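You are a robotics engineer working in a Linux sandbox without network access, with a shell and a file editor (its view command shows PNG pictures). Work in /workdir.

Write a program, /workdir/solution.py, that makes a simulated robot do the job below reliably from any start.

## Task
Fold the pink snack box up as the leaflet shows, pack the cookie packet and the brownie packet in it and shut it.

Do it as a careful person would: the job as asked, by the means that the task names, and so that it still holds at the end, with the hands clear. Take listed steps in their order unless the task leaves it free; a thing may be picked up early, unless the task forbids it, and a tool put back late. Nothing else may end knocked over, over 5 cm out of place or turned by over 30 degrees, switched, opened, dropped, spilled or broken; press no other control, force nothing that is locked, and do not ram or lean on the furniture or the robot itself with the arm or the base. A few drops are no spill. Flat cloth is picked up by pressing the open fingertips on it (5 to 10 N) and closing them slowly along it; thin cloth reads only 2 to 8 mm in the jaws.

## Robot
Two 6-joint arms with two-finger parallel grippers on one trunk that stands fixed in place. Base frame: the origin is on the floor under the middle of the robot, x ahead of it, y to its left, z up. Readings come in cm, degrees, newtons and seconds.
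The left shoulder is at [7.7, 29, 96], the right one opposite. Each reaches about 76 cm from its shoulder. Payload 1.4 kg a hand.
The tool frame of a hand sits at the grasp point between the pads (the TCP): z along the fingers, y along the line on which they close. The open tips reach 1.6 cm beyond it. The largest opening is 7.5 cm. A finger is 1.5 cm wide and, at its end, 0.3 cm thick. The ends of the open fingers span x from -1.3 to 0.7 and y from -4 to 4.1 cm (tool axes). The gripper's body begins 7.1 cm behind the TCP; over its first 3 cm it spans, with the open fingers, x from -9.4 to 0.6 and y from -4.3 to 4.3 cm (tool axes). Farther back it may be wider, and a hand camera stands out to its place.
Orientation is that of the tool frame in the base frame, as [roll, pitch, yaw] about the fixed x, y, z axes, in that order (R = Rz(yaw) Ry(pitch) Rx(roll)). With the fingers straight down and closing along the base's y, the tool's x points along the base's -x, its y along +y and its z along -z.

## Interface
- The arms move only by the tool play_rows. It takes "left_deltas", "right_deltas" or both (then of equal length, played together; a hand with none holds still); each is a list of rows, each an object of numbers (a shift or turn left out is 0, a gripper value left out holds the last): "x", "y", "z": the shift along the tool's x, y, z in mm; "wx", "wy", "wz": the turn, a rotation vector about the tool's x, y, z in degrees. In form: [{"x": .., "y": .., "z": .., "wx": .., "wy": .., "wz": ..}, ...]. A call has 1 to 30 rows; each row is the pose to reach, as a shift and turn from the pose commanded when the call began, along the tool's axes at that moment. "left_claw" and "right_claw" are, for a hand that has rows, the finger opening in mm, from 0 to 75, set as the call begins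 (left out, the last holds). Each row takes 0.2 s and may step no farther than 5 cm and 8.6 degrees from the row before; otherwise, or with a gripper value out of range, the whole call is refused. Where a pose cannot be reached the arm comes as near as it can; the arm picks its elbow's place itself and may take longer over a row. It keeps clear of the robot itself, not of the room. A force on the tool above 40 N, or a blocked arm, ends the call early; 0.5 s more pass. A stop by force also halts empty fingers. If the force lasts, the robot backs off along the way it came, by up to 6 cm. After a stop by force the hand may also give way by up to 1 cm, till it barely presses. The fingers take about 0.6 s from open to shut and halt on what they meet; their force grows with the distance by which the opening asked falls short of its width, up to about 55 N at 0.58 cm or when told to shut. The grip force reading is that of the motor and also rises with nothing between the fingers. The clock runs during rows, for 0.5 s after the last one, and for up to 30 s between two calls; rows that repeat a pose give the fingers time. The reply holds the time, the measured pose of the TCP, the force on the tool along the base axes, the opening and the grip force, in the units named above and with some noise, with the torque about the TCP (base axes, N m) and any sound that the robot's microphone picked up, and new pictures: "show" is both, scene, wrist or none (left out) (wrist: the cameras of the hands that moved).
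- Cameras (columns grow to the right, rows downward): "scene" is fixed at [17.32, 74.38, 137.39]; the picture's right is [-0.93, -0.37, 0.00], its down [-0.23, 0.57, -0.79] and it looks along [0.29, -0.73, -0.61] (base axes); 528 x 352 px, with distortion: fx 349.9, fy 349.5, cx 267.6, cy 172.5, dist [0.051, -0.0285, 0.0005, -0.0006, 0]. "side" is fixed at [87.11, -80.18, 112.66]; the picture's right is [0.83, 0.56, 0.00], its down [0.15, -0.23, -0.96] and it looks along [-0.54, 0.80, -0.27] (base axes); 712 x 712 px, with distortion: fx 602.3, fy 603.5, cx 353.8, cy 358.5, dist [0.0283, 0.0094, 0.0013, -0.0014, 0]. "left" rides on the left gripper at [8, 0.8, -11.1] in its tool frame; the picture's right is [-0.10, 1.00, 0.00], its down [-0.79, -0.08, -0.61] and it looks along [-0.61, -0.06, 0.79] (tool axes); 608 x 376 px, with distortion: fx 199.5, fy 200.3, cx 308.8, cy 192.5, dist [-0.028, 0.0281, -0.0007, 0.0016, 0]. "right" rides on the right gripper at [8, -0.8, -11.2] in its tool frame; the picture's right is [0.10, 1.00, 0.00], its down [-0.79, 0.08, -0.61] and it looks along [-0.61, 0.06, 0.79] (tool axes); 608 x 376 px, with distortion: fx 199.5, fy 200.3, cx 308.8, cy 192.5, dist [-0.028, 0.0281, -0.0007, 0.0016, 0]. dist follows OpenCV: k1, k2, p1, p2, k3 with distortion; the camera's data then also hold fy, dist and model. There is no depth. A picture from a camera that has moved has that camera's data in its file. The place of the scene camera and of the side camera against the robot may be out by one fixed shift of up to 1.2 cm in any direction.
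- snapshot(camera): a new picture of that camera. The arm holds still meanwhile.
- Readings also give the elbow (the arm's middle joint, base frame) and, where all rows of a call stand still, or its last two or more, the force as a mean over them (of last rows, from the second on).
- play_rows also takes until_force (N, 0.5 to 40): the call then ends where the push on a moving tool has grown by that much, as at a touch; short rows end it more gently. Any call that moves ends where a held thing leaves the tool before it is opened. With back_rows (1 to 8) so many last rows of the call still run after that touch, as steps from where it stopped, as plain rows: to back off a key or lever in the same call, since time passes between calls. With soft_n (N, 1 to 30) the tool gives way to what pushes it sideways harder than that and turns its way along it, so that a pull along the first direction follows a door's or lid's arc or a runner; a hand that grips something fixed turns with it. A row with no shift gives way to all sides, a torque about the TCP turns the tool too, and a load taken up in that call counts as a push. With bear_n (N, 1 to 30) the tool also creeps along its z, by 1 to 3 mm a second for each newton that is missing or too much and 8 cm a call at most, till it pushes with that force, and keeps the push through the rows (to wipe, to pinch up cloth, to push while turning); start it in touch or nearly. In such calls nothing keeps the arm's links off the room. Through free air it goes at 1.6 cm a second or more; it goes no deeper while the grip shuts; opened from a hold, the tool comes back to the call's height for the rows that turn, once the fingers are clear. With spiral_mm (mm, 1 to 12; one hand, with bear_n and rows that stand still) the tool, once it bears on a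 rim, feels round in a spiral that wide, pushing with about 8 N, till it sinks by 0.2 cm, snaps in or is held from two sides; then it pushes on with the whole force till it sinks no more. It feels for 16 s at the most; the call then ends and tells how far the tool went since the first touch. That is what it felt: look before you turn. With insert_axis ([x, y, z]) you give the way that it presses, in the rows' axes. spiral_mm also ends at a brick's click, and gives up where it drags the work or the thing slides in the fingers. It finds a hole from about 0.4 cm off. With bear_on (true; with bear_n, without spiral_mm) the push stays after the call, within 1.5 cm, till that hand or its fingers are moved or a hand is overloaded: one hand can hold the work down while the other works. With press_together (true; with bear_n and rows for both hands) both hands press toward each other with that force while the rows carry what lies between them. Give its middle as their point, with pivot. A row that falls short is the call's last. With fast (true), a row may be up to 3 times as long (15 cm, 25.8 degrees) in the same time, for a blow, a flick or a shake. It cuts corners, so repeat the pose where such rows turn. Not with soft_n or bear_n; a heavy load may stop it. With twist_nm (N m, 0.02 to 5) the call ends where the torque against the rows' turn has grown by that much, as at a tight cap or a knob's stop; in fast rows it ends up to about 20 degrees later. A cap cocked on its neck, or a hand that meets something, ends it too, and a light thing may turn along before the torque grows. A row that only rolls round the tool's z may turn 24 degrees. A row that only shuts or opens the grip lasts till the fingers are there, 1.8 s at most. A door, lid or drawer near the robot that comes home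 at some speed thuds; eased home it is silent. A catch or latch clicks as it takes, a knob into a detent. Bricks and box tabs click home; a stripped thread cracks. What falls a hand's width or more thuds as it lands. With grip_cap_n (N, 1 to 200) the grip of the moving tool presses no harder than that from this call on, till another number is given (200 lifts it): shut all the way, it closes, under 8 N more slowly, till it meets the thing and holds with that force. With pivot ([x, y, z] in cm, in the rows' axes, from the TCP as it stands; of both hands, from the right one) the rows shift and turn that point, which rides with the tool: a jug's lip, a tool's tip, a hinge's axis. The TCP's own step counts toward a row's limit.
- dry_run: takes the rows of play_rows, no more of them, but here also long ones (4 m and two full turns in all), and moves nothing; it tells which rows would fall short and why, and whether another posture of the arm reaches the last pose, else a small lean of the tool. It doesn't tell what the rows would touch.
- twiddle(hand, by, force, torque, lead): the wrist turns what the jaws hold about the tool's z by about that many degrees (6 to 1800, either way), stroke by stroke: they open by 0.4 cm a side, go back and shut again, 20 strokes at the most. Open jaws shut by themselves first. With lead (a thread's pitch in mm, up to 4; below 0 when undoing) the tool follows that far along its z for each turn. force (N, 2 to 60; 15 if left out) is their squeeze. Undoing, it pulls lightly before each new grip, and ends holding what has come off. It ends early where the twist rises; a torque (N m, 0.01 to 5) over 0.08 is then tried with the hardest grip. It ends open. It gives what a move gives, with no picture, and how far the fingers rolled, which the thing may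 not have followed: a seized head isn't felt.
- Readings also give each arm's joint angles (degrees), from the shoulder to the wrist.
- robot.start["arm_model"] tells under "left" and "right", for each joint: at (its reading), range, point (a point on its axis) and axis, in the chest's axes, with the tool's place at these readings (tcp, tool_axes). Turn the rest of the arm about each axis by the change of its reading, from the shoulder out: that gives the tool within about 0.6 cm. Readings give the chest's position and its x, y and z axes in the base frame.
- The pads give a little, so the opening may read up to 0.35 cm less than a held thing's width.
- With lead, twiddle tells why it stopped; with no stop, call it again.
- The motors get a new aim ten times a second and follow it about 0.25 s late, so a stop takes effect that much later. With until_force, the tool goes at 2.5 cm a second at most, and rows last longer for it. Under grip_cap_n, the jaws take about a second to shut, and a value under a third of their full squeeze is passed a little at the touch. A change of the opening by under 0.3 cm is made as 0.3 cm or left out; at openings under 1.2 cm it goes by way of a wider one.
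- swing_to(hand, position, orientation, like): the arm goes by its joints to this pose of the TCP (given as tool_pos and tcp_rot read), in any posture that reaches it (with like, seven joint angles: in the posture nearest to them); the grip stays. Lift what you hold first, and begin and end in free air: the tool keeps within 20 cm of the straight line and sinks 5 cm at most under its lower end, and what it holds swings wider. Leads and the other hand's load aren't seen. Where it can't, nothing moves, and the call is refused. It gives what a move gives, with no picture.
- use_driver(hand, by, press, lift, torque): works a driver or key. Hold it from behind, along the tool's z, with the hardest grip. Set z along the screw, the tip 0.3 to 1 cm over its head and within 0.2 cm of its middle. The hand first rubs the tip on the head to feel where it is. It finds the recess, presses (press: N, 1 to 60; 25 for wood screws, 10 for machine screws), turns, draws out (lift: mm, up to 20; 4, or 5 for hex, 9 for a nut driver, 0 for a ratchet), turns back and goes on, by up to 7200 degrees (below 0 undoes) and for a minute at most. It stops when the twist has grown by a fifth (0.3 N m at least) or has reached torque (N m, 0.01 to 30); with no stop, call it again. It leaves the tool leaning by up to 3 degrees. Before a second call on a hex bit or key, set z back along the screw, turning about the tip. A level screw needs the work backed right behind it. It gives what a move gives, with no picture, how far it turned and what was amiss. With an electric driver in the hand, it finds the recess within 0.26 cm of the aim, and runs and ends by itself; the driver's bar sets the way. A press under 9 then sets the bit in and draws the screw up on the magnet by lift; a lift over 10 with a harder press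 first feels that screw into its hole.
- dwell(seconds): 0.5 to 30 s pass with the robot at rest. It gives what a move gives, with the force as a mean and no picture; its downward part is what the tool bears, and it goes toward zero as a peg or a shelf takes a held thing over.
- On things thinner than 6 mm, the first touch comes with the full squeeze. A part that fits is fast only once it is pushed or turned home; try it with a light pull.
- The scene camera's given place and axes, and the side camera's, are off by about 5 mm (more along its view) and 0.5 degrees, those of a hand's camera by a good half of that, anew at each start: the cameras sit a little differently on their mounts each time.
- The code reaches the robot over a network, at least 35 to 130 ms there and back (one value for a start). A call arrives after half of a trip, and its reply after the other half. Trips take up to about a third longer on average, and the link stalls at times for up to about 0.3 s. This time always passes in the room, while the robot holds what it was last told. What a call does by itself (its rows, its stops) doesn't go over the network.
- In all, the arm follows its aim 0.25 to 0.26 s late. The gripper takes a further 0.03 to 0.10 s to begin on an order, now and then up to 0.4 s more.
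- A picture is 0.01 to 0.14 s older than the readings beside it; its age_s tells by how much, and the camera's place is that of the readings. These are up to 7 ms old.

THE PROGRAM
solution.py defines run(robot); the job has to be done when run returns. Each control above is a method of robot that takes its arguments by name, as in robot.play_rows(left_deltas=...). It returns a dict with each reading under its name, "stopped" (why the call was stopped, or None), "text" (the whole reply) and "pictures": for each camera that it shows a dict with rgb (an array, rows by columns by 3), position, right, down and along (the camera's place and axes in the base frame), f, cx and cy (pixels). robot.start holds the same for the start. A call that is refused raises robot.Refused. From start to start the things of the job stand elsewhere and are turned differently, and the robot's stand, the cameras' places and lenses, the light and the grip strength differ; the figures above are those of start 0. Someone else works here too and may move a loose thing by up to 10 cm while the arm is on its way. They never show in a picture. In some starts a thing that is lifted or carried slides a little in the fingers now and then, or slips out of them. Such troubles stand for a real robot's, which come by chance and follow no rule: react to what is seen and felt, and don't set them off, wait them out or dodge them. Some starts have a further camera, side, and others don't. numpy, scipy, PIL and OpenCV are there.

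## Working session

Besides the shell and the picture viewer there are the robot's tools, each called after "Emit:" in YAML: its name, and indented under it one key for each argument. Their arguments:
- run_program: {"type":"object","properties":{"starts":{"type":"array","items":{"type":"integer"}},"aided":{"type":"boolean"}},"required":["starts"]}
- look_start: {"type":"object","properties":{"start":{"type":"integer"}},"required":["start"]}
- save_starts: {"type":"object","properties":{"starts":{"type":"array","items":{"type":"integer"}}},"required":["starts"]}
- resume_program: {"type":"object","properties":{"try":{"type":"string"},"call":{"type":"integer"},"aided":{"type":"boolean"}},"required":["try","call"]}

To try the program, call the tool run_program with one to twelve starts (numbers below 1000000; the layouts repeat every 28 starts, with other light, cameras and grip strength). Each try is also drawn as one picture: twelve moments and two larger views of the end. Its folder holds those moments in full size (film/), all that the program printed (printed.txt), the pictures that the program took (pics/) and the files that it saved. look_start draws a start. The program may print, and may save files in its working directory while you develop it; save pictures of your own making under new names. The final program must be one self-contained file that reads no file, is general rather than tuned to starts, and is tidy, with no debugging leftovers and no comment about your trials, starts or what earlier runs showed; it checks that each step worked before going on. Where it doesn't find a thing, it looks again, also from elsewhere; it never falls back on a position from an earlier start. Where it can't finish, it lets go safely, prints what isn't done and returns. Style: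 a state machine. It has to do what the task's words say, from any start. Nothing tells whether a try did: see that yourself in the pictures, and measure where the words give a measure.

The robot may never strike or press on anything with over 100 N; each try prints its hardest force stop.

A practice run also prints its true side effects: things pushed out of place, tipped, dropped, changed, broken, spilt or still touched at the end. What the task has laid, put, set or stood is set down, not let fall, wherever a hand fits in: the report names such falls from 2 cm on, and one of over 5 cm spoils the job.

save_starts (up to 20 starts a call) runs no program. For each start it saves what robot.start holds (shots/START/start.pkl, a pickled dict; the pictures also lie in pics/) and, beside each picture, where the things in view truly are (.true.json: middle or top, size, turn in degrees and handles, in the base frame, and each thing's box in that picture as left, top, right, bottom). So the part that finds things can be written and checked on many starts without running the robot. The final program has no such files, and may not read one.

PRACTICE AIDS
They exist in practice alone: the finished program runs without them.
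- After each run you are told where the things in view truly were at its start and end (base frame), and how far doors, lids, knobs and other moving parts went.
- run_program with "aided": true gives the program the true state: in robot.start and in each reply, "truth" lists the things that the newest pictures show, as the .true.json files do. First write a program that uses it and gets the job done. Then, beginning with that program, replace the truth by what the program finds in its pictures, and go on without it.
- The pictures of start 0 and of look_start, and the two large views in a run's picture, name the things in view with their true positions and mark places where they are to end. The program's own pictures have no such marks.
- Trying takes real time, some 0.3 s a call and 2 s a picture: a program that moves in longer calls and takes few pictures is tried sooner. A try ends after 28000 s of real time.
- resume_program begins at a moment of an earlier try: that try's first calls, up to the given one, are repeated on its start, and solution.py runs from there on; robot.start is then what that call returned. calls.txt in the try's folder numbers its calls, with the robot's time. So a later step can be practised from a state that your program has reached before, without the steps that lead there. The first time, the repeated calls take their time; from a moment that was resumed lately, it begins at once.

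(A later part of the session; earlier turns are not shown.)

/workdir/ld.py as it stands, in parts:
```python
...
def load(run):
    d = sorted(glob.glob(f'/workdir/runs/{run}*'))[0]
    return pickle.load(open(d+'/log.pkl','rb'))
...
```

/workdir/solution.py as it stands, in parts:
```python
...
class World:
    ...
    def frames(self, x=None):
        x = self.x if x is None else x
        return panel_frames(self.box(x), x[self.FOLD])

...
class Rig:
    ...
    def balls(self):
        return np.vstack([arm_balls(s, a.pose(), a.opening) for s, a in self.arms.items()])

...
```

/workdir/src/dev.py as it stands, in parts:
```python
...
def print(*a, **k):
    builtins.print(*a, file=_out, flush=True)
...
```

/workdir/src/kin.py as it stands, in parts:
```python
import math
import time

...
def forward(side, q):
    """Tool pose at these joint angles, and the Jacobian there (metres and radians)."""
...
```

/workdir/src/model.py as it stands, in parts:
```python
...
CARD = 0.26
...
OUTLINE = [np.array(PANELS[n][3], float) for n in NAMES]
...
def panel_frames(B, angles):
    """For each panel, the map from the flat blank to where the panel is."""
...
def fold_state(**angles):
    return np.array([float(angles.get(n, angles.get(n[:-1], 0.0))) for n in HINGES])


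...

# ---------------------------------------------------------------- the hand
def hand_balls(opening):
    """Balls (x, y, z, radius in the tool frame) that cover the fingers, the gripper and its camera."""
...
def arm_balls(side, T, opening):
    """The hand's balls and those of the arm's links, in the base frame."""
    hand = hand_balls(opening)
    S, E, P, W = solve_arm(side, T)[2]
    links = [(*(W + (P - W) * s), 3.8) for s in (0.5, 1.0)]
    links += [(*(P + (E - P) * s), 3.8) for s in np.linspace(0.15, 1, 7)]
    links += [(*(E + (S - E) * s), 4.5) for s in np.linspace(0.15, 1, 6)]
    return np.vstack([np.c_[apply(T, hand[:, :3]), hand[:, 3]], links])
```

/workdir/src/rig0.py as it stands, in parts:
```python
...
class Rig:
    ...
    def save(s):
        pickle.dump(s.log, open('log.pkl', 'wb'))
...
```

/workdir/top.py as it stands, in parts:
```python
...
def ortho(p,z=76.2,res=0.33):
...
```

```bash
cd /workdir && cat src/dev.py src/devv.py e8.py fake.py ld.py mk.sh last.sh mont.py; ls runs | tail -20; ls start0 start0/pics
```

```text
import pickle, os, builtins
from PIL import Image
np.set_printoptions(precision=2, suppress=True, linewidth=160)
_out = open('out.txt', 'w') if 'runs' in os.getcwd() else None
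def print(*a, **k):
    builtins.print(*a, file=_out, flush=True)
TRUE = {'front wall':'front','back wall':'back','right front ear':'ear_fR','left front ear':'ear_fL','right back ear':'ear_bR','left back ear':'ear_bL','right outer wall':'outerR','left outer wall':'outerL','right wall top':'topR','left wall top':'topL','right inner wall':'innerR','left inner wall':'innerL','lid':'lid','right lid wing':'wingR','left lid wing':'wingL','tuck flap':'tuck'}
def truth_of(rep):
    out = {}
    for t in rep.get('truth') or []:
        n = t['name']
        out['box' if n == 'pink snack box' else TRUE.get(n[15:], n)] = t
    return out
def tline(rep, only=None):
    t = truth_of(rep); b = t.get('box')
    return (f"[{b['centre'][0]},{b['centre'][1]} {b['yaw']:.0f}" + (f" t{b['tilt']} z{b['centre'][2]}" if b['tilt'] else '') + '] ' if b else '') + ' '.join(f"{k}={t[k]['now']:.0f}" for k in HINGES if k in t and abs(t[k]['now']) > 0.5)
class Spy:
    def __init__(s, robot): s.robot = robot; s.start = robot.start; s.log = [dict(robot.start, call='start', n=0)]; s.n = 0; s.rig = None
    def __getattr__(s, name):
        def f(**k):
            r = getattr(s.robot, name)(**k); s.n += 1
            e = dict(r, call=name, n=s.n, wall=time.time())
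            if s.rig: e['cmd'] = {h: a.command.copy() for h, a in s.rig.arms.items()}; e['x'] = s.rig.world.x.copy(); e['P'] = s.rig.world.P.astype('f4') if name == 'snapshot' else None
            s.log.append(e)
            if r.get('stopped'): print(s.n, 'STOP', r['stopped'])
            for l in r['text'].split('\n'):
                if ('sound' in l or 'heard' in l or 'click' in l or 'thud' in l or 'short' in l) : print(s.n, '  >>', l[:150])
            return r
        return f
def brief(g, h, tag='', at=None):
    a = g.arms[h]; B = g.world.box(); at = a.goal.at if at is None else at
    print(g.robot.n, tag, h[0], 'tip', np.round(apply(inv(B) @ a.pose(), at), 2), 'F', np.round(B[:3, :3].T @ a.force(), 1), 'w', round(a.opening, 1), tline(g.reply))
def use_truth(g, spread=2.0):
    for k, t in truth_of(g.reply).items():
        if k in HINGES: g.world.expect(spread if abs(t['now']) > 0.5 else 0.3, **{k: t['now']})
def shot(g, *cams, tag=''):
    fit, views = g.look(*cams)
    for v in views: Image.fromarray(overlay(g.world, v, 1)).save(f'o{g.robot.n:03d}_{v.name}_{tag}.jpg', quality=90)
    return fit
def down(p, yaw=0, tilt=0, head=None):
    R = rot(UP, yaw) @ np.diag([-1.0, 1, -1]); a = math.radians(yaw if head is None else head)
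    return pose(rot([math.sin(a), -math.cos(a), 0], tilt) @ R, p)
def tip(R, p, off=TIP): return pose(R, np.asarray(p, float) - R @ np.asarray(off, float))
def dev_begin(g):
    W = g.world; b = truth_of(g.reply)['box']
    for i, v in zip(range(37, 40), (*b['centre'][:2], b['yaw'])): W.forget(i, v, 0.4)
    for h in BASE: g.swing(h, g.arms[h].pose())
    c = np.array(b['centre'])
    for h, sg in (('right', -1), ('left', 1)):
        hd = math.degrees(math.atan2(c[1]-sg*30, c[0]-6)); dist = math.hypot(c[1]-sg*30, c[0]-6); t0 = np.clip((dist-38)*2, 8, 35)
        if h == 'right': g.move({'left': down((28, 42, 97))}, speed=20)
        for k, (yaw, z, w) in enumerate(((0, 12, 7.5), (55, 9, 0), (-55, 9, 7.5))):
            T = down(c + (0, 0, z), hd+yaw, t0, hd); T[:3, 3] += -T[:3, 0]*[3, 3, 0]
            g.move({h: T}, speed=20, turn=40, claws={h: w}); f = shot(g, h, tag='cal')
        if h == 'right': g.move({'right': down((30, -22, 95), 30, 10)}, speed=20, turn=40)
    print('cal', W.x[:12], W.x[36:40])
def run(robot):
    s = Spy(robot); g = Rig(s); s.rig = g
    try: exp(g)
    finally: pickle.dump(s.log, open('log.pkl', 'wb'))
def start_no():
    return int(os.getcwd().split('start')[-1]) if 'runs' in os.getcwd() else int(os.environ.get('ST', 21))
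cs = lambda a: math.cos(math.radians(a)); sn = lambda a: math.sin(math.radians(a))
def dev_resume(g, run):
    """after resume_program: take the estimate and the commands from the earlier try's log"""
    log = pickle.load(open('/workdir/runs/' + run + '/log.pkl', 'rb')) if os.path.exists('/workdir/runs') else None
    return log
def overlay(W, view, scale=2, x=None):
    T = W.camera(view, x); fr = W.frames(x); im = cv2.resize(view.rgb, None, fx=scale, fy=scale, interpolation=cv2.INTER_CUBIC)
    X, panel, u, n, gap, w = W.rim(view, T, fr, (W.x if x is None else x)[W.FOLD])
    if len(X):
        d, found = W.seek(view, u, n, gap, np.full(len(u), 3.0))
        for a, g_, f, dd in zip(u, gap, found, d):
            cv2.circle(im, tuple(int(v) for v in (a+0.5)*scale), 2 if scale > 1 else 1, ((0,255,0) if g_ else (0,255,255)) if f and abs(dd) < 1.6 else ((255,0,0) if g_ else (255,160,0)), -1)
    return im
def exp(g):
    dev_begin(g); Wd = g.world; var = start_no()//28
    W = lambda *p: apply(Wd.box(), p)
    D = lambda *v: Wd.box()[:3,:3] @ np.array(v, float)
    ang = lambda n: truth_of(g.reply).get(n, {'now': -99})['now'] if not os.environ.get('ST') else 45
    def touch(h, R, p, o, f):
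        g.move({h: Step(tip(R, p-(0,0,0.25), o), at=o)}, speed=2, rest=2); brief(g,h,'touch')
        g.arms[h].anchor(); p = apply(g.arms[h].pose(), o)
        if f: g.move({h: Step(tip(R, p, o), (0,0,-f), o)}, speed=2); brief(g,h,'press')
        return p
    g.move({'left': down((34,28,90))}, speed=20)
    Rr = aim(D(-0.3,0.2,-0.93), D(0.3,-1,0)); o=(0.3,0,1.6)
    hp = (7,-2.5)
    g.move({'right': Step(tip(Rr, W(*hp,1.5), o), at=o)}, claws={'right':0}, speed=20); g.settle('right')
    p = touch('right', Rr, W(*hp,0.26), o, 15)
    Wd.loosen(0.2,0.5)
    wd=7.5; lean = math.radians(5)
    name, C, n, L, f = 'ear_fL', np.array([-8.5,-8.4,0]), np.array([1.,0,0]), 5.7, 3.2
    Rl = aim(D(*(n*math.sin(lean)-UP*math.cos(lean))), D(0,-1,0))
    sgn = 1 if Rl[2,1] < 0 else -1
    off = (0, sgn*wd/2, 1.6)
    S = lambda y,z,fy=0,fz=0: Step(tip(Rl, W(*(C+n*y+UP*z)), off), D(*(n*fy+UP*fz)), off)
    g.move({'left': S(-L-0.4,5)}, claws={'left':wd}, speed=15)
    g.move({'left': S(-L-0.4,2)}, speed=6); shot(g,'left')
    g.move({'left': S(-L-0.35,0.8)}, speed=3); g.settle('left')
    q = apply(inv(Wd.box()), touch('left', Rl, W(*(C-n*(L+0.35))), off, 0)); z0 = q[2]
    g.move({'left': [S(-L,z0,2,-1), S(-L,z0,f,0)]}, speed=2, rest=2); brief(g,'left',f'push {f}')
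    g.move({'left': [S(-L*cs(a), z0+L*sn(a), f*cs(a)+min(0.9,a/14)*sn(a), -f*sn(a)+min(0.9,a/14)*cs(a)) for a in range(3,52,4)]}, speed=2); brief(g,'left','lift')
    g.move({'left': [S(-L*cs(50), L*sn(50)), S(-L*cs(50)-1.5, L*sn(50)), S(-L-0.8, 3.5), S(-L-0.6, 0.8)]}, speed=5); brief(g,'left','let go')
    g.move({'left': [S(-L*cs(a), max(0.6, L*sn(a)-1.6)) for a in range(20,91,10)]}, speed=5); brief(g,'left','90')
    # pinch
    tilt = lambda t: aim(D(0,sn(t),-cs(t)), D(0,-1,0.001))
    grip = W(-8.5,-9.0,3.2)
    g.move({'left': Step(tip(tilt(40), grip, (0,sgn*1.0,0)), at=(0,sgn*1.0,0))}, claws={'left':2}, speed=4); brief(g,'left','pre')
    g.move({'left': Step(pose(tilt(40), grip), at=(0,0,0))}, claws={'left':0}, speed=4, rest=6, grip_cap_n=(200,15,15)[var]); brief(g,'left','pinch')
    use_truth(g); shot(g,'left')
    def turn(a, k, f=0):
        M = pose(rot(D(-1,0,0), a)); pv = W(0,-6.15,0.13); P = pv + M[:3,:3] @ (grip-pv)
        return Step(pose(tilt(40-k*a), P), f*unit(np.cross(D(-1,0,0), P-pv)), (0,0,0))
    k = (1,0.55,0.3)[var]
    for a in (5,10,15,20,30,40,50) + ((65,80,90) if var else ()):
        g.move({'left': turn(a,k)}, speed=2, rest=2); brief(g,'left',f'turn {a}')
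    use_truth(g); shot(g,'left','scene')
    if var == 2:
        for t in (10,20,30,30): g.take(g.robot.dwell(seconds=t))
    g.move({'left': g.arms['left'].goal}, claws={'left':3}, rest=4, grip_cap_n=200); brief(g,'left','open')
    g.move({'left': pose(None,(0,0,7))@g.arms['left'].goal.T}, speed=6); brief(g,'left','up')
    use_truth(g); shot(g,'left')
    # force on the wall
    C = np.array([-6,-6.15,0.13]); n = np.array([0,1.,0]); off=(0,0,1.6)
    def arc(a):
        l = np.interp(a, (20, 60, 90), (30, 25, 15)); R = aim(D(*(n*sn(l)-UP*cs(l))), D(-1,0,0)); r = 4.3
        return Step(tip(R, W(*(C+n*(-r*cs(a)-0.35*sn(a))+UP*max(0.3, r*sn(a)-0.35*cs(a)))), off))
    T = arc(10).T
    g.move({'left': [pose(None,D(0,-2,9))@T, pose(None,D(0,-2,0))@T]}, claws={'left':0}, speed=10); brief(g,'left','front')
    for a in (20,35,50,65,80,90):
        g.move({'left': [arc(b) for b in range(max(10,a-15),a+1,5)]}, speed=3, rest=2); brief(g,'left',a)
    for a in (80,65,50,35):
        g.move({'left': arc(a)}, speed=3, rest=2); brief(g,'left',a)
    for t in ((5,15,30,60) if var == 0 else (1,1,1) if var == 1 else ()):
        g.move({'left': [arc(b) for b in range(40,91,10)]}, speed=5)
        for _ in range(math.ceil(t/30)): g.take(g.robot.dwell(seconds=min(t,30)))
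        brief(g,'left',f'held {t}')
        g.move({'left': [arc(b) for b in range(80,30,-10)]}, speed=5); brief(g,'left','back')
    g.take(g.robot.dwell(seconds=20)); brief(g,'left','rest')
    use_truth(g); shot(g,'left','scene')
# kinematic stand-in: checks that a program runs and that its poses are reachable
import pickle, sys, json, numpy as np
import solution as S
from scipy.spatial.transform import Rotation
class Fake:
    def __init__(s,st):
        s.start=pickle.load(open(f'shots/{st}/start.pkl','rb'))
        s.start['truth']=json.load(open(f'shots/{st}/pics/000_scene.true.json'))['things']
        s.r=dict(s.start); s.T={h:S.read_pose(s.r,h) for h in S.BASE}; s.t=0; s.n=0
        s.lens={h:S.inv(s.T[h])@S.View(h,s.r['pictures'][h]).given for h in S.BASE}
    def rep(s):
        for h,T in s.T.items(): s.r[h+'_tool_pos']=T[:3,3].tolist(); s.r[h+'_tcp_rot']=Rotation.from_matrix(T[:3,:3]).as_euler('xyz',degrees=True).tolist()
        s.r['time']=s.t; s.n+=1; return dict(s.r)
    def play_rows(s,**k):
        P={}
        for h in S.BASE:
            if h+'_deltas' in k:
                P[h]=[s.T[h]@S.pose(S.from_turn([r['wx'],r['wy'],r['wz']]),np.array([r['x'],r['y'],r['z']])/10) for r in k[h+'_deltas']]
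                w=min(P[h],key=lambda T:S.slack(h,T))
                if S.slack(h,w)<2: print('call',s.n+1,h,'slack',round(S.slack(h,w),1),S.solve_arm(h,w)[0].round())
                s.T[h]=P[h][-1]; n=len(P[h])
            if h+'_claw' in k: s.r[h+'_gripper_width']=k[h+'_claw']/10
        g=99;lo=99;sh=99
        for i in range(n):
            a,b=(S.arm_balls(h,P[h][i] if h in P else s.T[h],s.r[h+'_gripper_width']) for h in S.BASE)
            g=min(g,(np.linalg.norm(a[:,None,:3]-b[None,:,:3],axis=-1)-a[:,3:]-b[:,3]).min())
            c=np.vstack([a[48:-8],b[48:-8]]); lo=min(lo,(c[:,2]-c[:,3]-76).min())
            sh=min(sh,(np.hypot(np.maximum(c[:,0]-14,0),np.maximum(c[:,2]-89.5,0))-c[:,3]).min())
        if g<1 or lo<0.5 or sh<2: print('call',s.n+1,'arms gap %.1f table %.1f shelf %.1f'%(g,lo,sh))
        s.t+=0.2*n+0.6; return s.rep()
    def swing_to(s,hand,position,orientation):
        s.T[hand]=S.pose(Rotation.from_euler('xyz',orientation,degrees=True).as_matrix(),position); return s.rep()
    def snapshot(s,camera):
        p=dict(s.start['pictures'][camera]); p['rgb']=p['rgb']*0; s.n+=1; s.t+=1.5
        if camera in S.BASE:
            C=s.T[camera]@s.lens[camera]; p.update(position=C[:3,3],right=C[:3,0],down=C[:3,1],along=C[:3,2])
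        return dict(pictures={camera:p},text='',stopped=None)
    def dwell(s,seconds): s.t+=seconds; return s.rep()
S.brief=lambda *a,**k:None
S.shot=lambda g,*c,**k:[g.robot.snapshot(camera=x) for x in c]
S.Arm.strain=lambda *a:0
S.Arm.lag=lambda *a:np.zeros(6)
f=Fake(int(sys.argv[1])); s=S.Spy(f); g=S.Rig(s); S.exp(g); print('time',f.t,'calls',f.n)
# dev: load a run's log and rebuild views with the world estimate of that moment
import pickle, sys, glob, numpy as np
import solution as S
from solution import *
import builtins; print = builtins.print
def load(run):
    d = sorted(glob.glob(f'/workdir/runs/{run}*'))[0]
    return pickle.load(open(d+'/log.pkl','rb'))
def view_at(log, n):
    e = next(e for e in log if e['n']==n); W = World(log[0])
    nx = next((f for f in log if f['n']>n and 'x' in f), e); W.x = nx['x'].copy()
    cam = list(e['pictures'])[0]; v = View(cam, e['pictures'][cam])
    if cam in BASE: v.joints = solve_arm(cam, v.given @ inv(W.lens[cam]))[0]
    return W, v
def ground(W, v, px, z=76):
    T = W.camera(v); r = v.rays(T, px); return T[:3,3] + r*((z-T[2,3])/r[:,2])[:,None]
#!/bin/bash
cat src/kin.py src/model.py src/see.py src/arm.py src/devv.py src/dev.py "$@" > solution.py; python3 -m py_compile solution.py
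#!/bin/bash
ls -dt /workdir/runs/* | head -1
import sys, numpy as np
from PIL import Image, ImageDraw
def mont(files,cols,out='v/a.png',w=None):
    ims=[Image.open(f).convert('RGB') if isinstance(f,str) else Image.fromarray(f) for f in files]
    w=w or ims[0].width
    ims=[i.resize((w,int(i.height*w/i.width)),Image.LANCZOS) for i in ims]
    h=max(i.height for i in ims); rows=-(-len(ims)//cols)
    M=Image.new('RGB',(w*cols,h*rows))
    for k,i in enumerate(ims):
        if isinstance(files[k],str): ImageDraw.Draw(i).text((3,3),files[k].split('/')[-1],fill=(255,255,0))
        M.paste(i,(k%cols*w,k//cols*h))
    M.save(out)
if __name__=='__main__':
    mont(sys.argv[3:],int(sys.argv[1]),w=int(sys.argv[2]))
003_start0
004_start21
005_start21
006_start0
006_start21
006_start25
007_start21
008_start21
008_start49
008_start77
009_start21
009_start49
009_start77
010_start21
010_start49
011_start25
011_start53
011_start81
start0:
pics

start0/pics:
000_left.json
000_left.png
000_right.json
000_right.png
000_scene.json
000_scene.png
000_side.json
000_side.png
```

View /workdir/start0/pics/000_side.png

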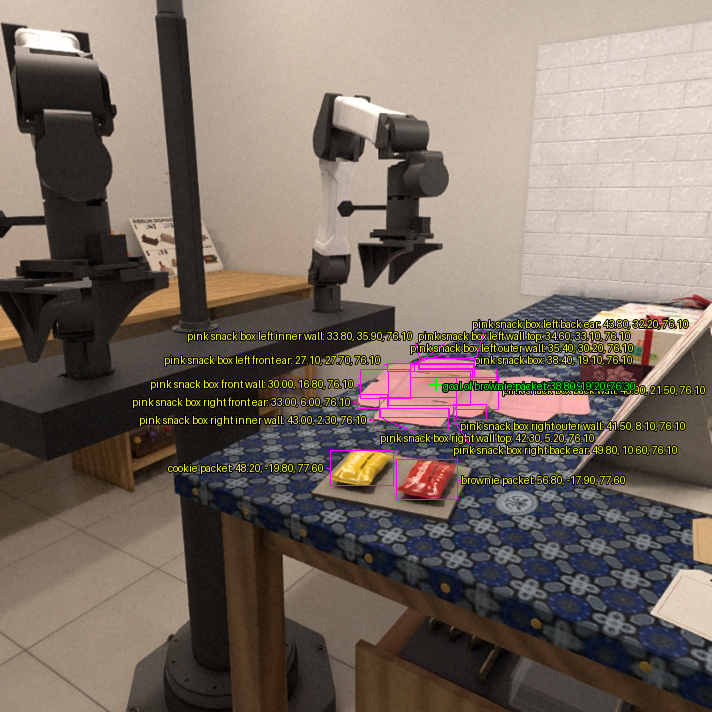

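View /workdir/start0/pics/000_left.png

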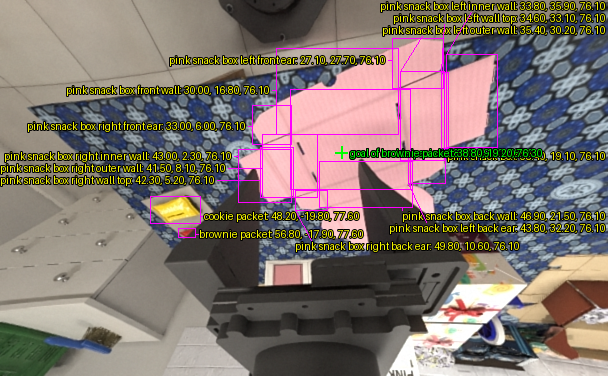

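```bash
cd /workdir && cat top.py; python3 - <<'E'
import json,glob
for s in range(28):
    T={}
    for f in glob.glob(f'shots/{s}/pics/*.true.json'):
        for t in json.load(open(f))['things']:
            if not t['name'].startswith('pink snack box ') : T[t['name']]=t
    print(s,' | '.join(f"{k[:6]} {v['centre'][0]:.0f},{v['centre'][1]:.0f},{v.get('yaw',0):.0f}" for k,v in T.items()))
print(T)
E
```

```text
import pickle, numpy as np, cv2, json
from PIL import Image
def proj(p,X):
    d=X-p['position']; x=d@p['right']; y=d@p['down']; z=d@p['along']
    z=np.where(z>0.1,z,np.nan)
    x=x/z;y=y/z;k1,k2,p1,p2,k3=p['dist']; r=x*x+y*y
    s=1+k1*r+k2*r*r+k3*r**3
    u=x*s+2*p1*x*y+p2*(r+2*x*x); v=y*s+p1*(r+2*y*y)+2*p2*x*y
    u=np.where(r<4,u,np.nan)
    return np.stack([p['f']*u+p['cx'],p['fy']*v+p['cy']],-1)
def ortho(p,z=76.2,res=0.33):
    xs=np.arange(95,0,-res); ys=np.arange(60,-45,-res)
    X=np.stack(np.broadcast_arrays(xs[:,None],ys[None,:],z),-1)
    uv=np.nan_to_num(proj(p,X),nan=-10).astype(np.float32)
    im=cv2.remap(p['rgb'],uv[...,0],uv[...,1],cv2.INTER_LINEAR)
    f=lambda x,y:(int((60-y)/res),int((95-x)/res))
    for s in (30,-30):
        cv2.circle(im,f(6,s),4,(0,255,0),-1); cv2.circle(im,f(6,s),int(48/res),(0,255,0),1)
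    return im
if __name__=='__main__':
    ims=[]
    for s in range(28):
        P=pickle.load(open(f'shots/{s}/start.pkl','rb'))['pictures']
        im=ortho(P['scene']); cv2.putText(im,str(s),(5,20),0,0.7,(255,255,0),2); ims.append(im)
    ims+= [ims[0]*0]*2
    Image.fromarray(np.vstack([np.hstack(ims[i:i+6]) for i in range(0,30,6)])).save('v/a.png')
0 pink s 38,19,-75 | cookie 48,-20,12 | browni 57,-18,12
1 pink s 52,18,7 | cookie 49,-10,112 | browni 46,-2,112
2 pink s 45,11,-98 | cookie 52,-17,-33 | browni 59,-21,-33
3 pink s 40,12,-77 | cookie 44,-22,174 | browni 35,-21,174
4 pink s 46,24,-92 | cookie 60,-16,149 | browni 52,-12,149
5 pink s 54,30,158 | cookie 50,-5,-96 | browni 50,-14,-96 | snack  50,-9,-96
6 pink s 40,29,-90 | cookie 42,-6,-39 | browni 49,-11,-39
7 pink s 40,18,-77 | cookie 48,-18,72 | browni 51,-10,72
8 pink s 48,16,-88 | cookie 47,-12,-6 | browni 56,-13,-6
9 pink s 46,14,51 | cookie 55,-12,179 | browni 46,-12,179
10 pink s 43,21,-13 | cookie 33,-7,27 | browni 41,-3,27
11 pink s 36,27,-76 | cookie 33,-8,-19 | browni 41,-10,-19
12 pink s 38,27,-112 | cookie 37,-6,-17 | browni 45,-9,-17
13 pink s 49,23,-91 | cookie 45,-12,10 | browni 53,-11,10
14 pink s 45,22,-100 | cookie 46,-12,-24 | browni 54,-16,-24
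15 pink s 41,13,-116 | cookie 44,-21,40 | browni 51,-15,40 | snack  48,-18,40
16 pink s 41,30,-121 | cookie 49,-6,80 | browni 50,2,80
17 pink s 40,16,-98 | cookie 45,-20,144 | browni 38,-14,144 | snack  41,-17,144
18 pink s 41,30,-74 | cookie 43,-7,-154 | browni 35,-10,-154
19 pink s 45,19,-65 | cookie 59,-6,-164 | browni 51,-8,-164
20 pink s 42,24,-87 | cookie 41,-13,103 | browni 39,-4,103
21 pink s 38,8,-97 | cookie 48,-14,-103 | browni 46,-22,-103
22 pink s 33,29,-86 | cookie 38,-8,-38 | browni 45,-13,-38
23 pink s 44,14,-121 | cookie 52,-15,-108 | browni 49,-23,-108
24 pink s 41,21,-99 | cookie 48,-13,-119 | browni 44,-20,-119
25 pink s 45,7,-106 | cookie 60,-20,-130 | browni 54,-27,-130
26 pink s 46,28,-104 | cookie 41,-9,25 | browni 49,-5,25
27 pink s 52,2,29 | cookie 53,-20,-50 | browni 58,-27,-50
{'pink snack box': {'name': 'pink snack box', 'centre': [51.6, 2.1, 76.1], 'size': [17.6, 12.3, 0.3], 'yaw': 29.0, 'tilt': 0, 'foot_top_z': [76.0, 76.3], 'box': [73, 164, 183, 236]}, 'cookie packet': {'name': 'cookie packet', 'centre': [52.8, -20.5, 77.6], 'size': [5.2, 10.0, 2.1], 'yaw': -50.0, 'tilt': 0, 'foot_top_z': [76.6, 78.7], 'box': [-27, 196, 58, 232]}, 'brownie packet': {'name': 'brownie packet', 'centre': [58.4, -27.3, 77.6], 'size': [5.2, 10.0, 2.1], 'yaw': -50.0, 'tilt': 0, 'foot_top_z': [76.6, 78.7], 'box': [-35, 216, 45, 248]}}
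```

```bash
cd /workdir && python3 - <<'E'
import pickle, numpy as np, cv2
from PIL import Image
from top import ortho
ims=[]
for s in range(28):
    P=pickle.load(open(f'shots/{s}/start.pkl','rb'))['pictures']
    im=ortho(P['scene'],res=0.4); cv2.putText(im,str(s),(5,20),0,0.7,(255,255,0),2); ims.append(im)
Image.fromarray(np.vstack([np.hstack(ims[i:i+7]) for i in range(0,28,7)])).save('v/a.png')
E
```

```text
(no output)
```

View /workdir/v/a.png

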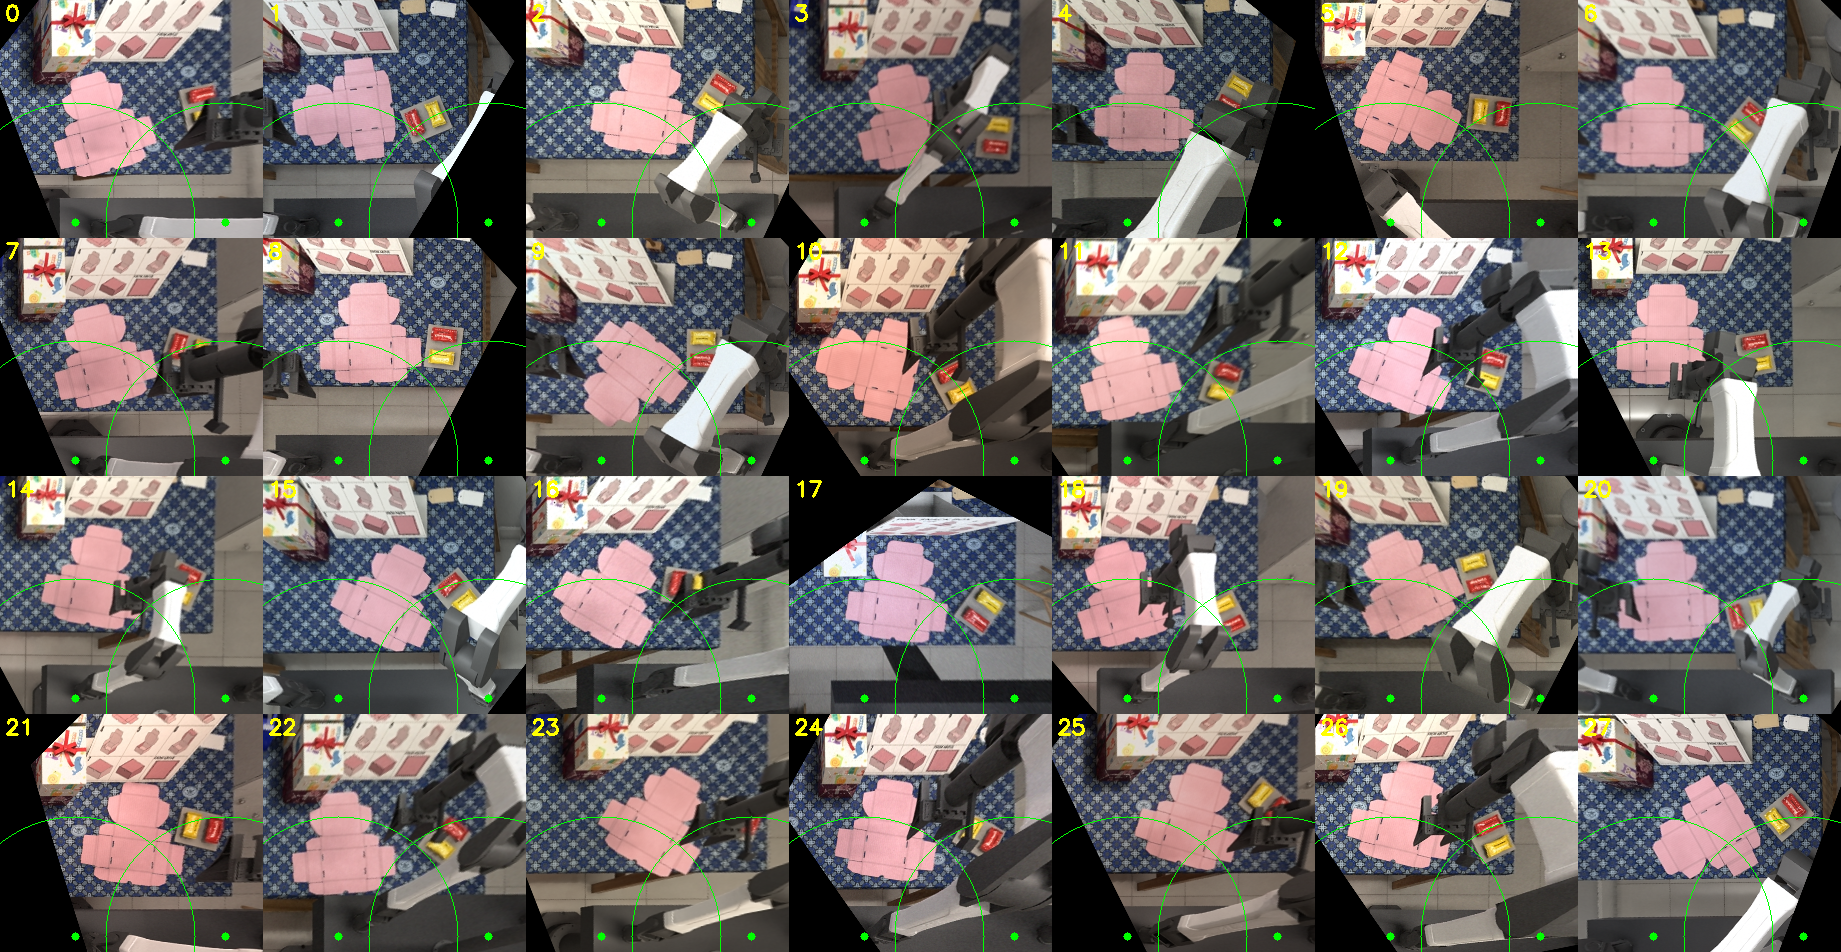

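```bash
cd /workdir
python3 - <<'E'
import re
s=open('src/model.py').read()
s=s.replace('''# ---------------------------------------------------------------- the hand
def hand_balls(opening):''','''def _fences():
    """For each panel, the lines (normal, offset) of its convex hull, padded to one length."""
    fences = []
    for outline in OUTLINE:
        a = cv2.convexHull(outline.astype(np.float32))[:, 0].astype(float)
        n = (np.roll(a, -1, 0) - a)[:, ::-1] * (1, -1)
        n *= np.sign(((a - a.mean(0)) * n).sum(1))[:, None] / np.linalg.norm(n, axis=1, keepdims=True)
        fences.append(np.resize(np.c_[n, -(a * n).sum(1)], (12, 3)))
    return np.array(fences)


FENCES = _fences()


def panel_gaps(frames, balls):
    """The gap between each panel and each ball."""
    P = (balls[None, :, :3] - frames[:, None, :3, 3]) @ frames[:, :3, :3]
    beside = (P[..., :2] @ FENCES[..., :2].transpose(0, 2, 1) + FENCES[:, None, :, 2]).max(-1)
    return np.hypot(np.maximum(beside, 0), P[..., 2] - CARD / 2) - CARD / 2 - balls[:, 3]


# ---------------------------------------------------------------- the hand
FINGER_BALLS = 44


@functools.lru_cache(None)
def hand_balls(opening):''')
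s=s.replace("    hand = hand_balls(opening)\n","    hand = hand_balls(round(float(opening), 1))\n")
open('src/model.py','w').write(s)
s=open('src/kin.py').read()
s=s.replace("import math\n","import functools\nimport math\n")
open('src/kin.py','w').write(s)
E
./mk.sh e8.py; python3 - <<'E'
import solution as S, numpy as np, time
b=S.hand_balls(3.0); print(len(b)); print(b[:25])
fr=S.panel_frames(np.eye(4),S.fold_state())
print(S.panel_gaps(fr,np.array([[0,0,1,0.],[25,0,0.13,0],[0,30,0.13,0],[13,20,0.13,0]])).min(0))
T=S.forward('left',np.array([0,20,90,60,90,0.]))[0]
t=time.time()
for i in range(200): T=S.forward('left',np.array([0,20,90,60,90,0.]))[0]; B=S.arm_balls('left',T,3); S.panel_gaps(fr,B)
print((time.time()-t)/200)
E
grep -n "call" runs/011_start25/calls.txt | head -3; head -5 runs/011_start25/calls.txt; ls runs/011_start25
```

```text
72
[[ 0.4  -1.72  1.4   0.22]
 [-0.4  -1.72  1.4   0.22]
 [ 0.45 -1.75  0.7   0.25]
 [-0.2  -1.75  0.7   0.25]
 [-0.8  -1.75  0.7   0.25]
 [ 0.5  -1.78  0.    0.28]
 [-0.4  -1.78  0.    0.28]
 [-1.2  -1.78  0.    0.28]
 [ 0.55 -1.88 -0.8   0.38]
 [-0.5  -1.88 -0.8   0.38]
 [-1.6  -1.88 -0.8   0.38]
 [ 0.5  -2.1  -1.8   0.6 ]
 [-0.8  -2.1  -1.8   0.6 ]
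 [-2.   -2.1  -1.8   0.6 ]
 [ 0.3  -2.35 -3.    0.85]
 [-1.2  -2.35 -3.    0.85]
 [-2.6  -2.35 -3.    0.85]
 [ 0.1  -2.65 -4.4   1.15]
 [-1.8  -2.65 -4.4   1.15]
 [-3.7  -2.65 -4.4   1.15]
 [ 0.   -2.7  -5.8   1.2 ]
 [-2.5  -2.7  -5.8   1.2 ]
 [-5.   -2.7  -5.8   1.2 ]
 [-7.5  -2.7  -5.8   1.2 ]
 [ 0.4   1.72  1.4   0.22]]
[0.74 4.7  1.92 0.75]
0.0017421329021453857
1 1.1 s swing_to
2 1.9 s swing_to
3 4.5 s play_rows
4 8.8 s play_rows
5 8.9 s snapshot
calls.txt
film
film.png
log.pkl
o005_right_cal.jpg
o007_right_cal.jpg
o009_right_cal.jpg
o012_left_cal.jpg
o014_left_cal.jpg
o016_left_cal.jpg
o025_left_.jpg
o036_left_.jpg
o045_left_.jpg
o045_scene_.jpg
o048_left_.jpg
o075_left_.jpg
o075_scene_.jpg
out.txt
pics
printed.txt
solution.py
```

```bash
cd /workdir && cat runs/011_start25/out.txt | head -30; python3 - <<'E'
import pickle
for r in ('011_start25','011_start81'):
    L=pickle.load(open(f'runs/{r}/log.pkl','rb'))
    for e in L:
        if e['call']=='play_rows' and 28<e['n']<40: print(e['n'],e['left_gripper_width'],e['left_grip_force'],e['right_gripper_width'],e['right_grip_force'])
print(L[35]['text']); print([k for k in L[35]])
E
```

```text
cal [-1.98 -1.29  1.35 -2.88  3.3   0.62  0.14  0.55 -0.35  0.41 -1.41 -4.08] [  76.05   45.5     6.88 -106.15]
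21 touch r tip [ 7.24 -2.56  0.23] F [-0.9  0.1 -1.5] w 0.0 [45.2,7.1 -106] 
22 press r tip [ 7.53 -2.64 -0.03] F [  0.5  -0.2 -14.1] w 0.0 [45.2,7.1 -106] 
29 touch l tip [-14.63  -8.37   0.1 ] F [-0.  -0.2 -1.5] w 7.5 [45.2,7.1 -106] 
30 push 3.2 l tip [-14.    -8.48   0.14] F [ 2.9 -0.  -0.2] w 7.5 [45.2,7.1 -106] 
31 lift l tip [-11.98  -8.44   4.57] F [ 2.5  0.1 -2.2] w 7.5 [45.2,7.1 -106] ear_fL=50
32 let go l tip [-14.72  -8.24   0.84] F [ 0.1 -0.1 -0.2] w 7.5 [45.2,7.1 -106] ear_fL=21
33 90 l tip [-8.82 -8.45  4.4 ] F [ 0.8 -0.2 -1.1] w 7.5 [45.2,7.1 -106] ear_fL=86
34 pre l tip [-8.76 -9.48  2.84] F [0.4 0.6 0.5] w 2.0 [45.2,7.1 -106] front=1 ear_fL=88
35 pinch l tip [-8.57 -9.23  2.94] F [-0.  -0.4  1.5] w 0.2 [45.2,7.1 -106] ear_fL=90
37 turn 5 l tip [-8.38 -9.03  3.42] F [ 0.1 -0.6  1.7] w 0.2 [45.2,7.1 -106] front=5 ear_fL=90
38 turn 10 l tip [-8.43 -8.73  3.62] F [ 0.  -0.7  1.9] w 0.2 [45.2,7.1 -106] front=10 ear_fL=90
39 turn 15 l tip [-8.46 -8.38  3.8 ] F [ 0.2 -0.2  1.5] w 0.2 [45.2,7.1 -106] front=15 ear_fL=90
40 turn 20 l tip [-8.47 -8.03  3.98] F [0.4 0.2 1. ] w 0.2 [45.2,7.1 -106] front=21 ear_fL=90
41 turn 30 l tip [-8.47 -7.33  4.26] F [0.4 0.1 1. ] w 0.2 [45.2,7.1 -106] front=30 ear_fL=90
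42 turn 40 l tip [-8.47 -6.6   4.47] F [0.4 0.1 0.6] w 0.2 [45.2,7.1 -106] front=40 ear_fL=90
43 turn 50 l tip [-8.44 -5.84  4.59] F [ 0.4  0.5 -0.2] w 0.2 [45.2,7.1 -106] front=50 ear_fL=90
46 open l tip [-8.33 -5.53  4.34] F [0.2 0.5 0.3] w 3.0 [45.2,7.1 -106] front=24 ear_fL=76
47 up l tip [-8.33 -5.6  10.04] F [ 0.2 -0.4 -0.7] w 3.0 [45.2,7.1 -106] front=23 ear_fL=60
49 front l tip [ -5.99 -12.79   0.39] F [-0.2  0.7 -0.9] w 0.0 [45.2,7.1 -106] front=23 ear_fL=60
50 20 l tip [ -5.98 -10.66   0.73] F [ 0.3 -1.4  4.1] w 0.0 [45.2,7.1 -106] front=26 ear_fL=60
51 35 l tip [ -5.96 -10.59   1.76] F [-0.1  0.1  1.5] w 0.0 [45.2,7.1 -106] front=33 ear_fL=60
52 50 l tip [ -5.93 -10.46   2.32] F [-0.5  0.6  2. ] w 0.0 [45.2,7.1 -106] front=36 ear_fL=60
53 65 l tip [ -5.97 -10.1    2.74] F [-0.4  1.4  1.8] w 0.0 [45.3,7.0 -106] front=42 ear_fL=60
54 80 l tip [-6.16 -9.34  3.13] F [0.1 1.4 2.3] w 0.0 [45.6,6.7 -109 t1 z76.2] front=46 ear_bR=1 outerR=1 ear_fL=60
55 90 l tip [-6.27 -8.84  3.2 ] F [0.3 1.5 2.8] w 0.0 [45.9,6.5 -111 t1 z76.2] front=46 ear_bR=1 outerR=1 wingR=1 ear_fL=60
56 80 l tip [-5.97 -7.37  4.43] F [-0.1  0.6 -1.4] w 0.0 [45.9,6.5 -111] front=23 ear_bR=1 outerR=1 ear_fL=59
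57 65 l tip [-6.06 -8.18  4.03] F [-0.2  0.7 -1. ] w 0.0 [45.9,6.5 -111] front=23 ear_bR=1 outerR=1 ear_fL=59
58 50 l tip [-6.02 -9.2   3.13] F [-0.   0.2  0.3] w 0.0 [45.9,6.5 -111] front=23 ear_bR=1 outerR=1 wingR=1 ear_fL=59
59 35 l tip [ -6.08 -10.     2.23] F [ 0.1  0.7 -0.4] w 0.0 [45.9,6.5 -111] front=23 ear_bR=1 outerR=1 wingR=1 ear_fL=59
29 7.49 0.1 0.0 39.5
30 7.5 0.2 0.0 39.7
31 7.5 0.0 0.0 39.8
32 7.5 0.0 0.0 39.7
33 7.5 0.0 0.0 39.6
34 2.0 0.4 0.0 40.0
35 0.2 56.2 0.0 40.0
37 0.2 55.6 0.0 40.3
38 0.2 56.2 0.0 39.8
39 0.2 56.2 0.0 39.6
29 7.44 0.2 0.0 43.2
30 7.44 0.1 0.0 43.3
31 7.44 0.0 0.0 43.1
32 7.44 0.1 0.0 43.2
33 7.44 0.0 0.0 42.7
34 7.44 0.0 0.0 43.1
35 7.44 0.1 0.0 43.0
36 2.04 0.1 0.0 43.1
37 0.0 3.3 0.0 42.6
39 0.0 3.4 0.0 42.6
time: 60.1
left_tool_pos: [37.76, 14.28, 82.8]
left_tcp_rot: [-171.5, -3.8, 167.0]
left_contact_force: [-0.4, 0.8, -0.1]
left_wrist_torque: [-0.06, -0.06, -0.01]
left_gripper_width: 7.44
left_grip_force: 0.1
left_joint angles: [21.1, 37.0, 0.0, 92.1, 53.5, 81.1, 8.2]
left_elbow: [22.72, 23.6, 117.07]
right_tool_pos: [40.79, 0.92, 77.93]
right_tcp_rot: [164.3, 13.8, 172.9]
right_contact_force: [-0.8, -1.1, 15.2]
right_wrist_torque: [0.06, -0.01, -0.02]
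right_gripper_width: 0.0
right_grip_force: 43.0
right_joint angles: [37.3, 42.8, 0.0, 94.4, 22.1, 88.1, 42.9]
right_elbow: [21.91, -17.9, 115.4]
left joints allow a turn about the tool's z of: [130.0, -110.0]
chest position: [-0.01, -0.0, 96.01]
chest axes: [[1.0, 0.0, 0.0002], [0.0, 1.0, 0.0], [-0.0002, 0.0, 1.0]]
['stopped', 'text', 'time', 'left_tool_pos', 'left_tcp_rot', 'left_contact_force', 'left_wrist_torque', 'left_gripper_width', 'left_grip_force', 'left_joint angles', 'left_elbow', 'right_tool_pos', 'right_tcp_rot', 'right_contact_force', 'right_wrist_torque', 'right_gripper_width', 'right_grip_force', 'right_joint angles', 'right_elbow', "left joints allow a turn about the tool's z of", 'chest position', 'chest axes', 'truth', 'pictures', 'call', 'n', 'wall', 'cmd', 'x', 'P']
```

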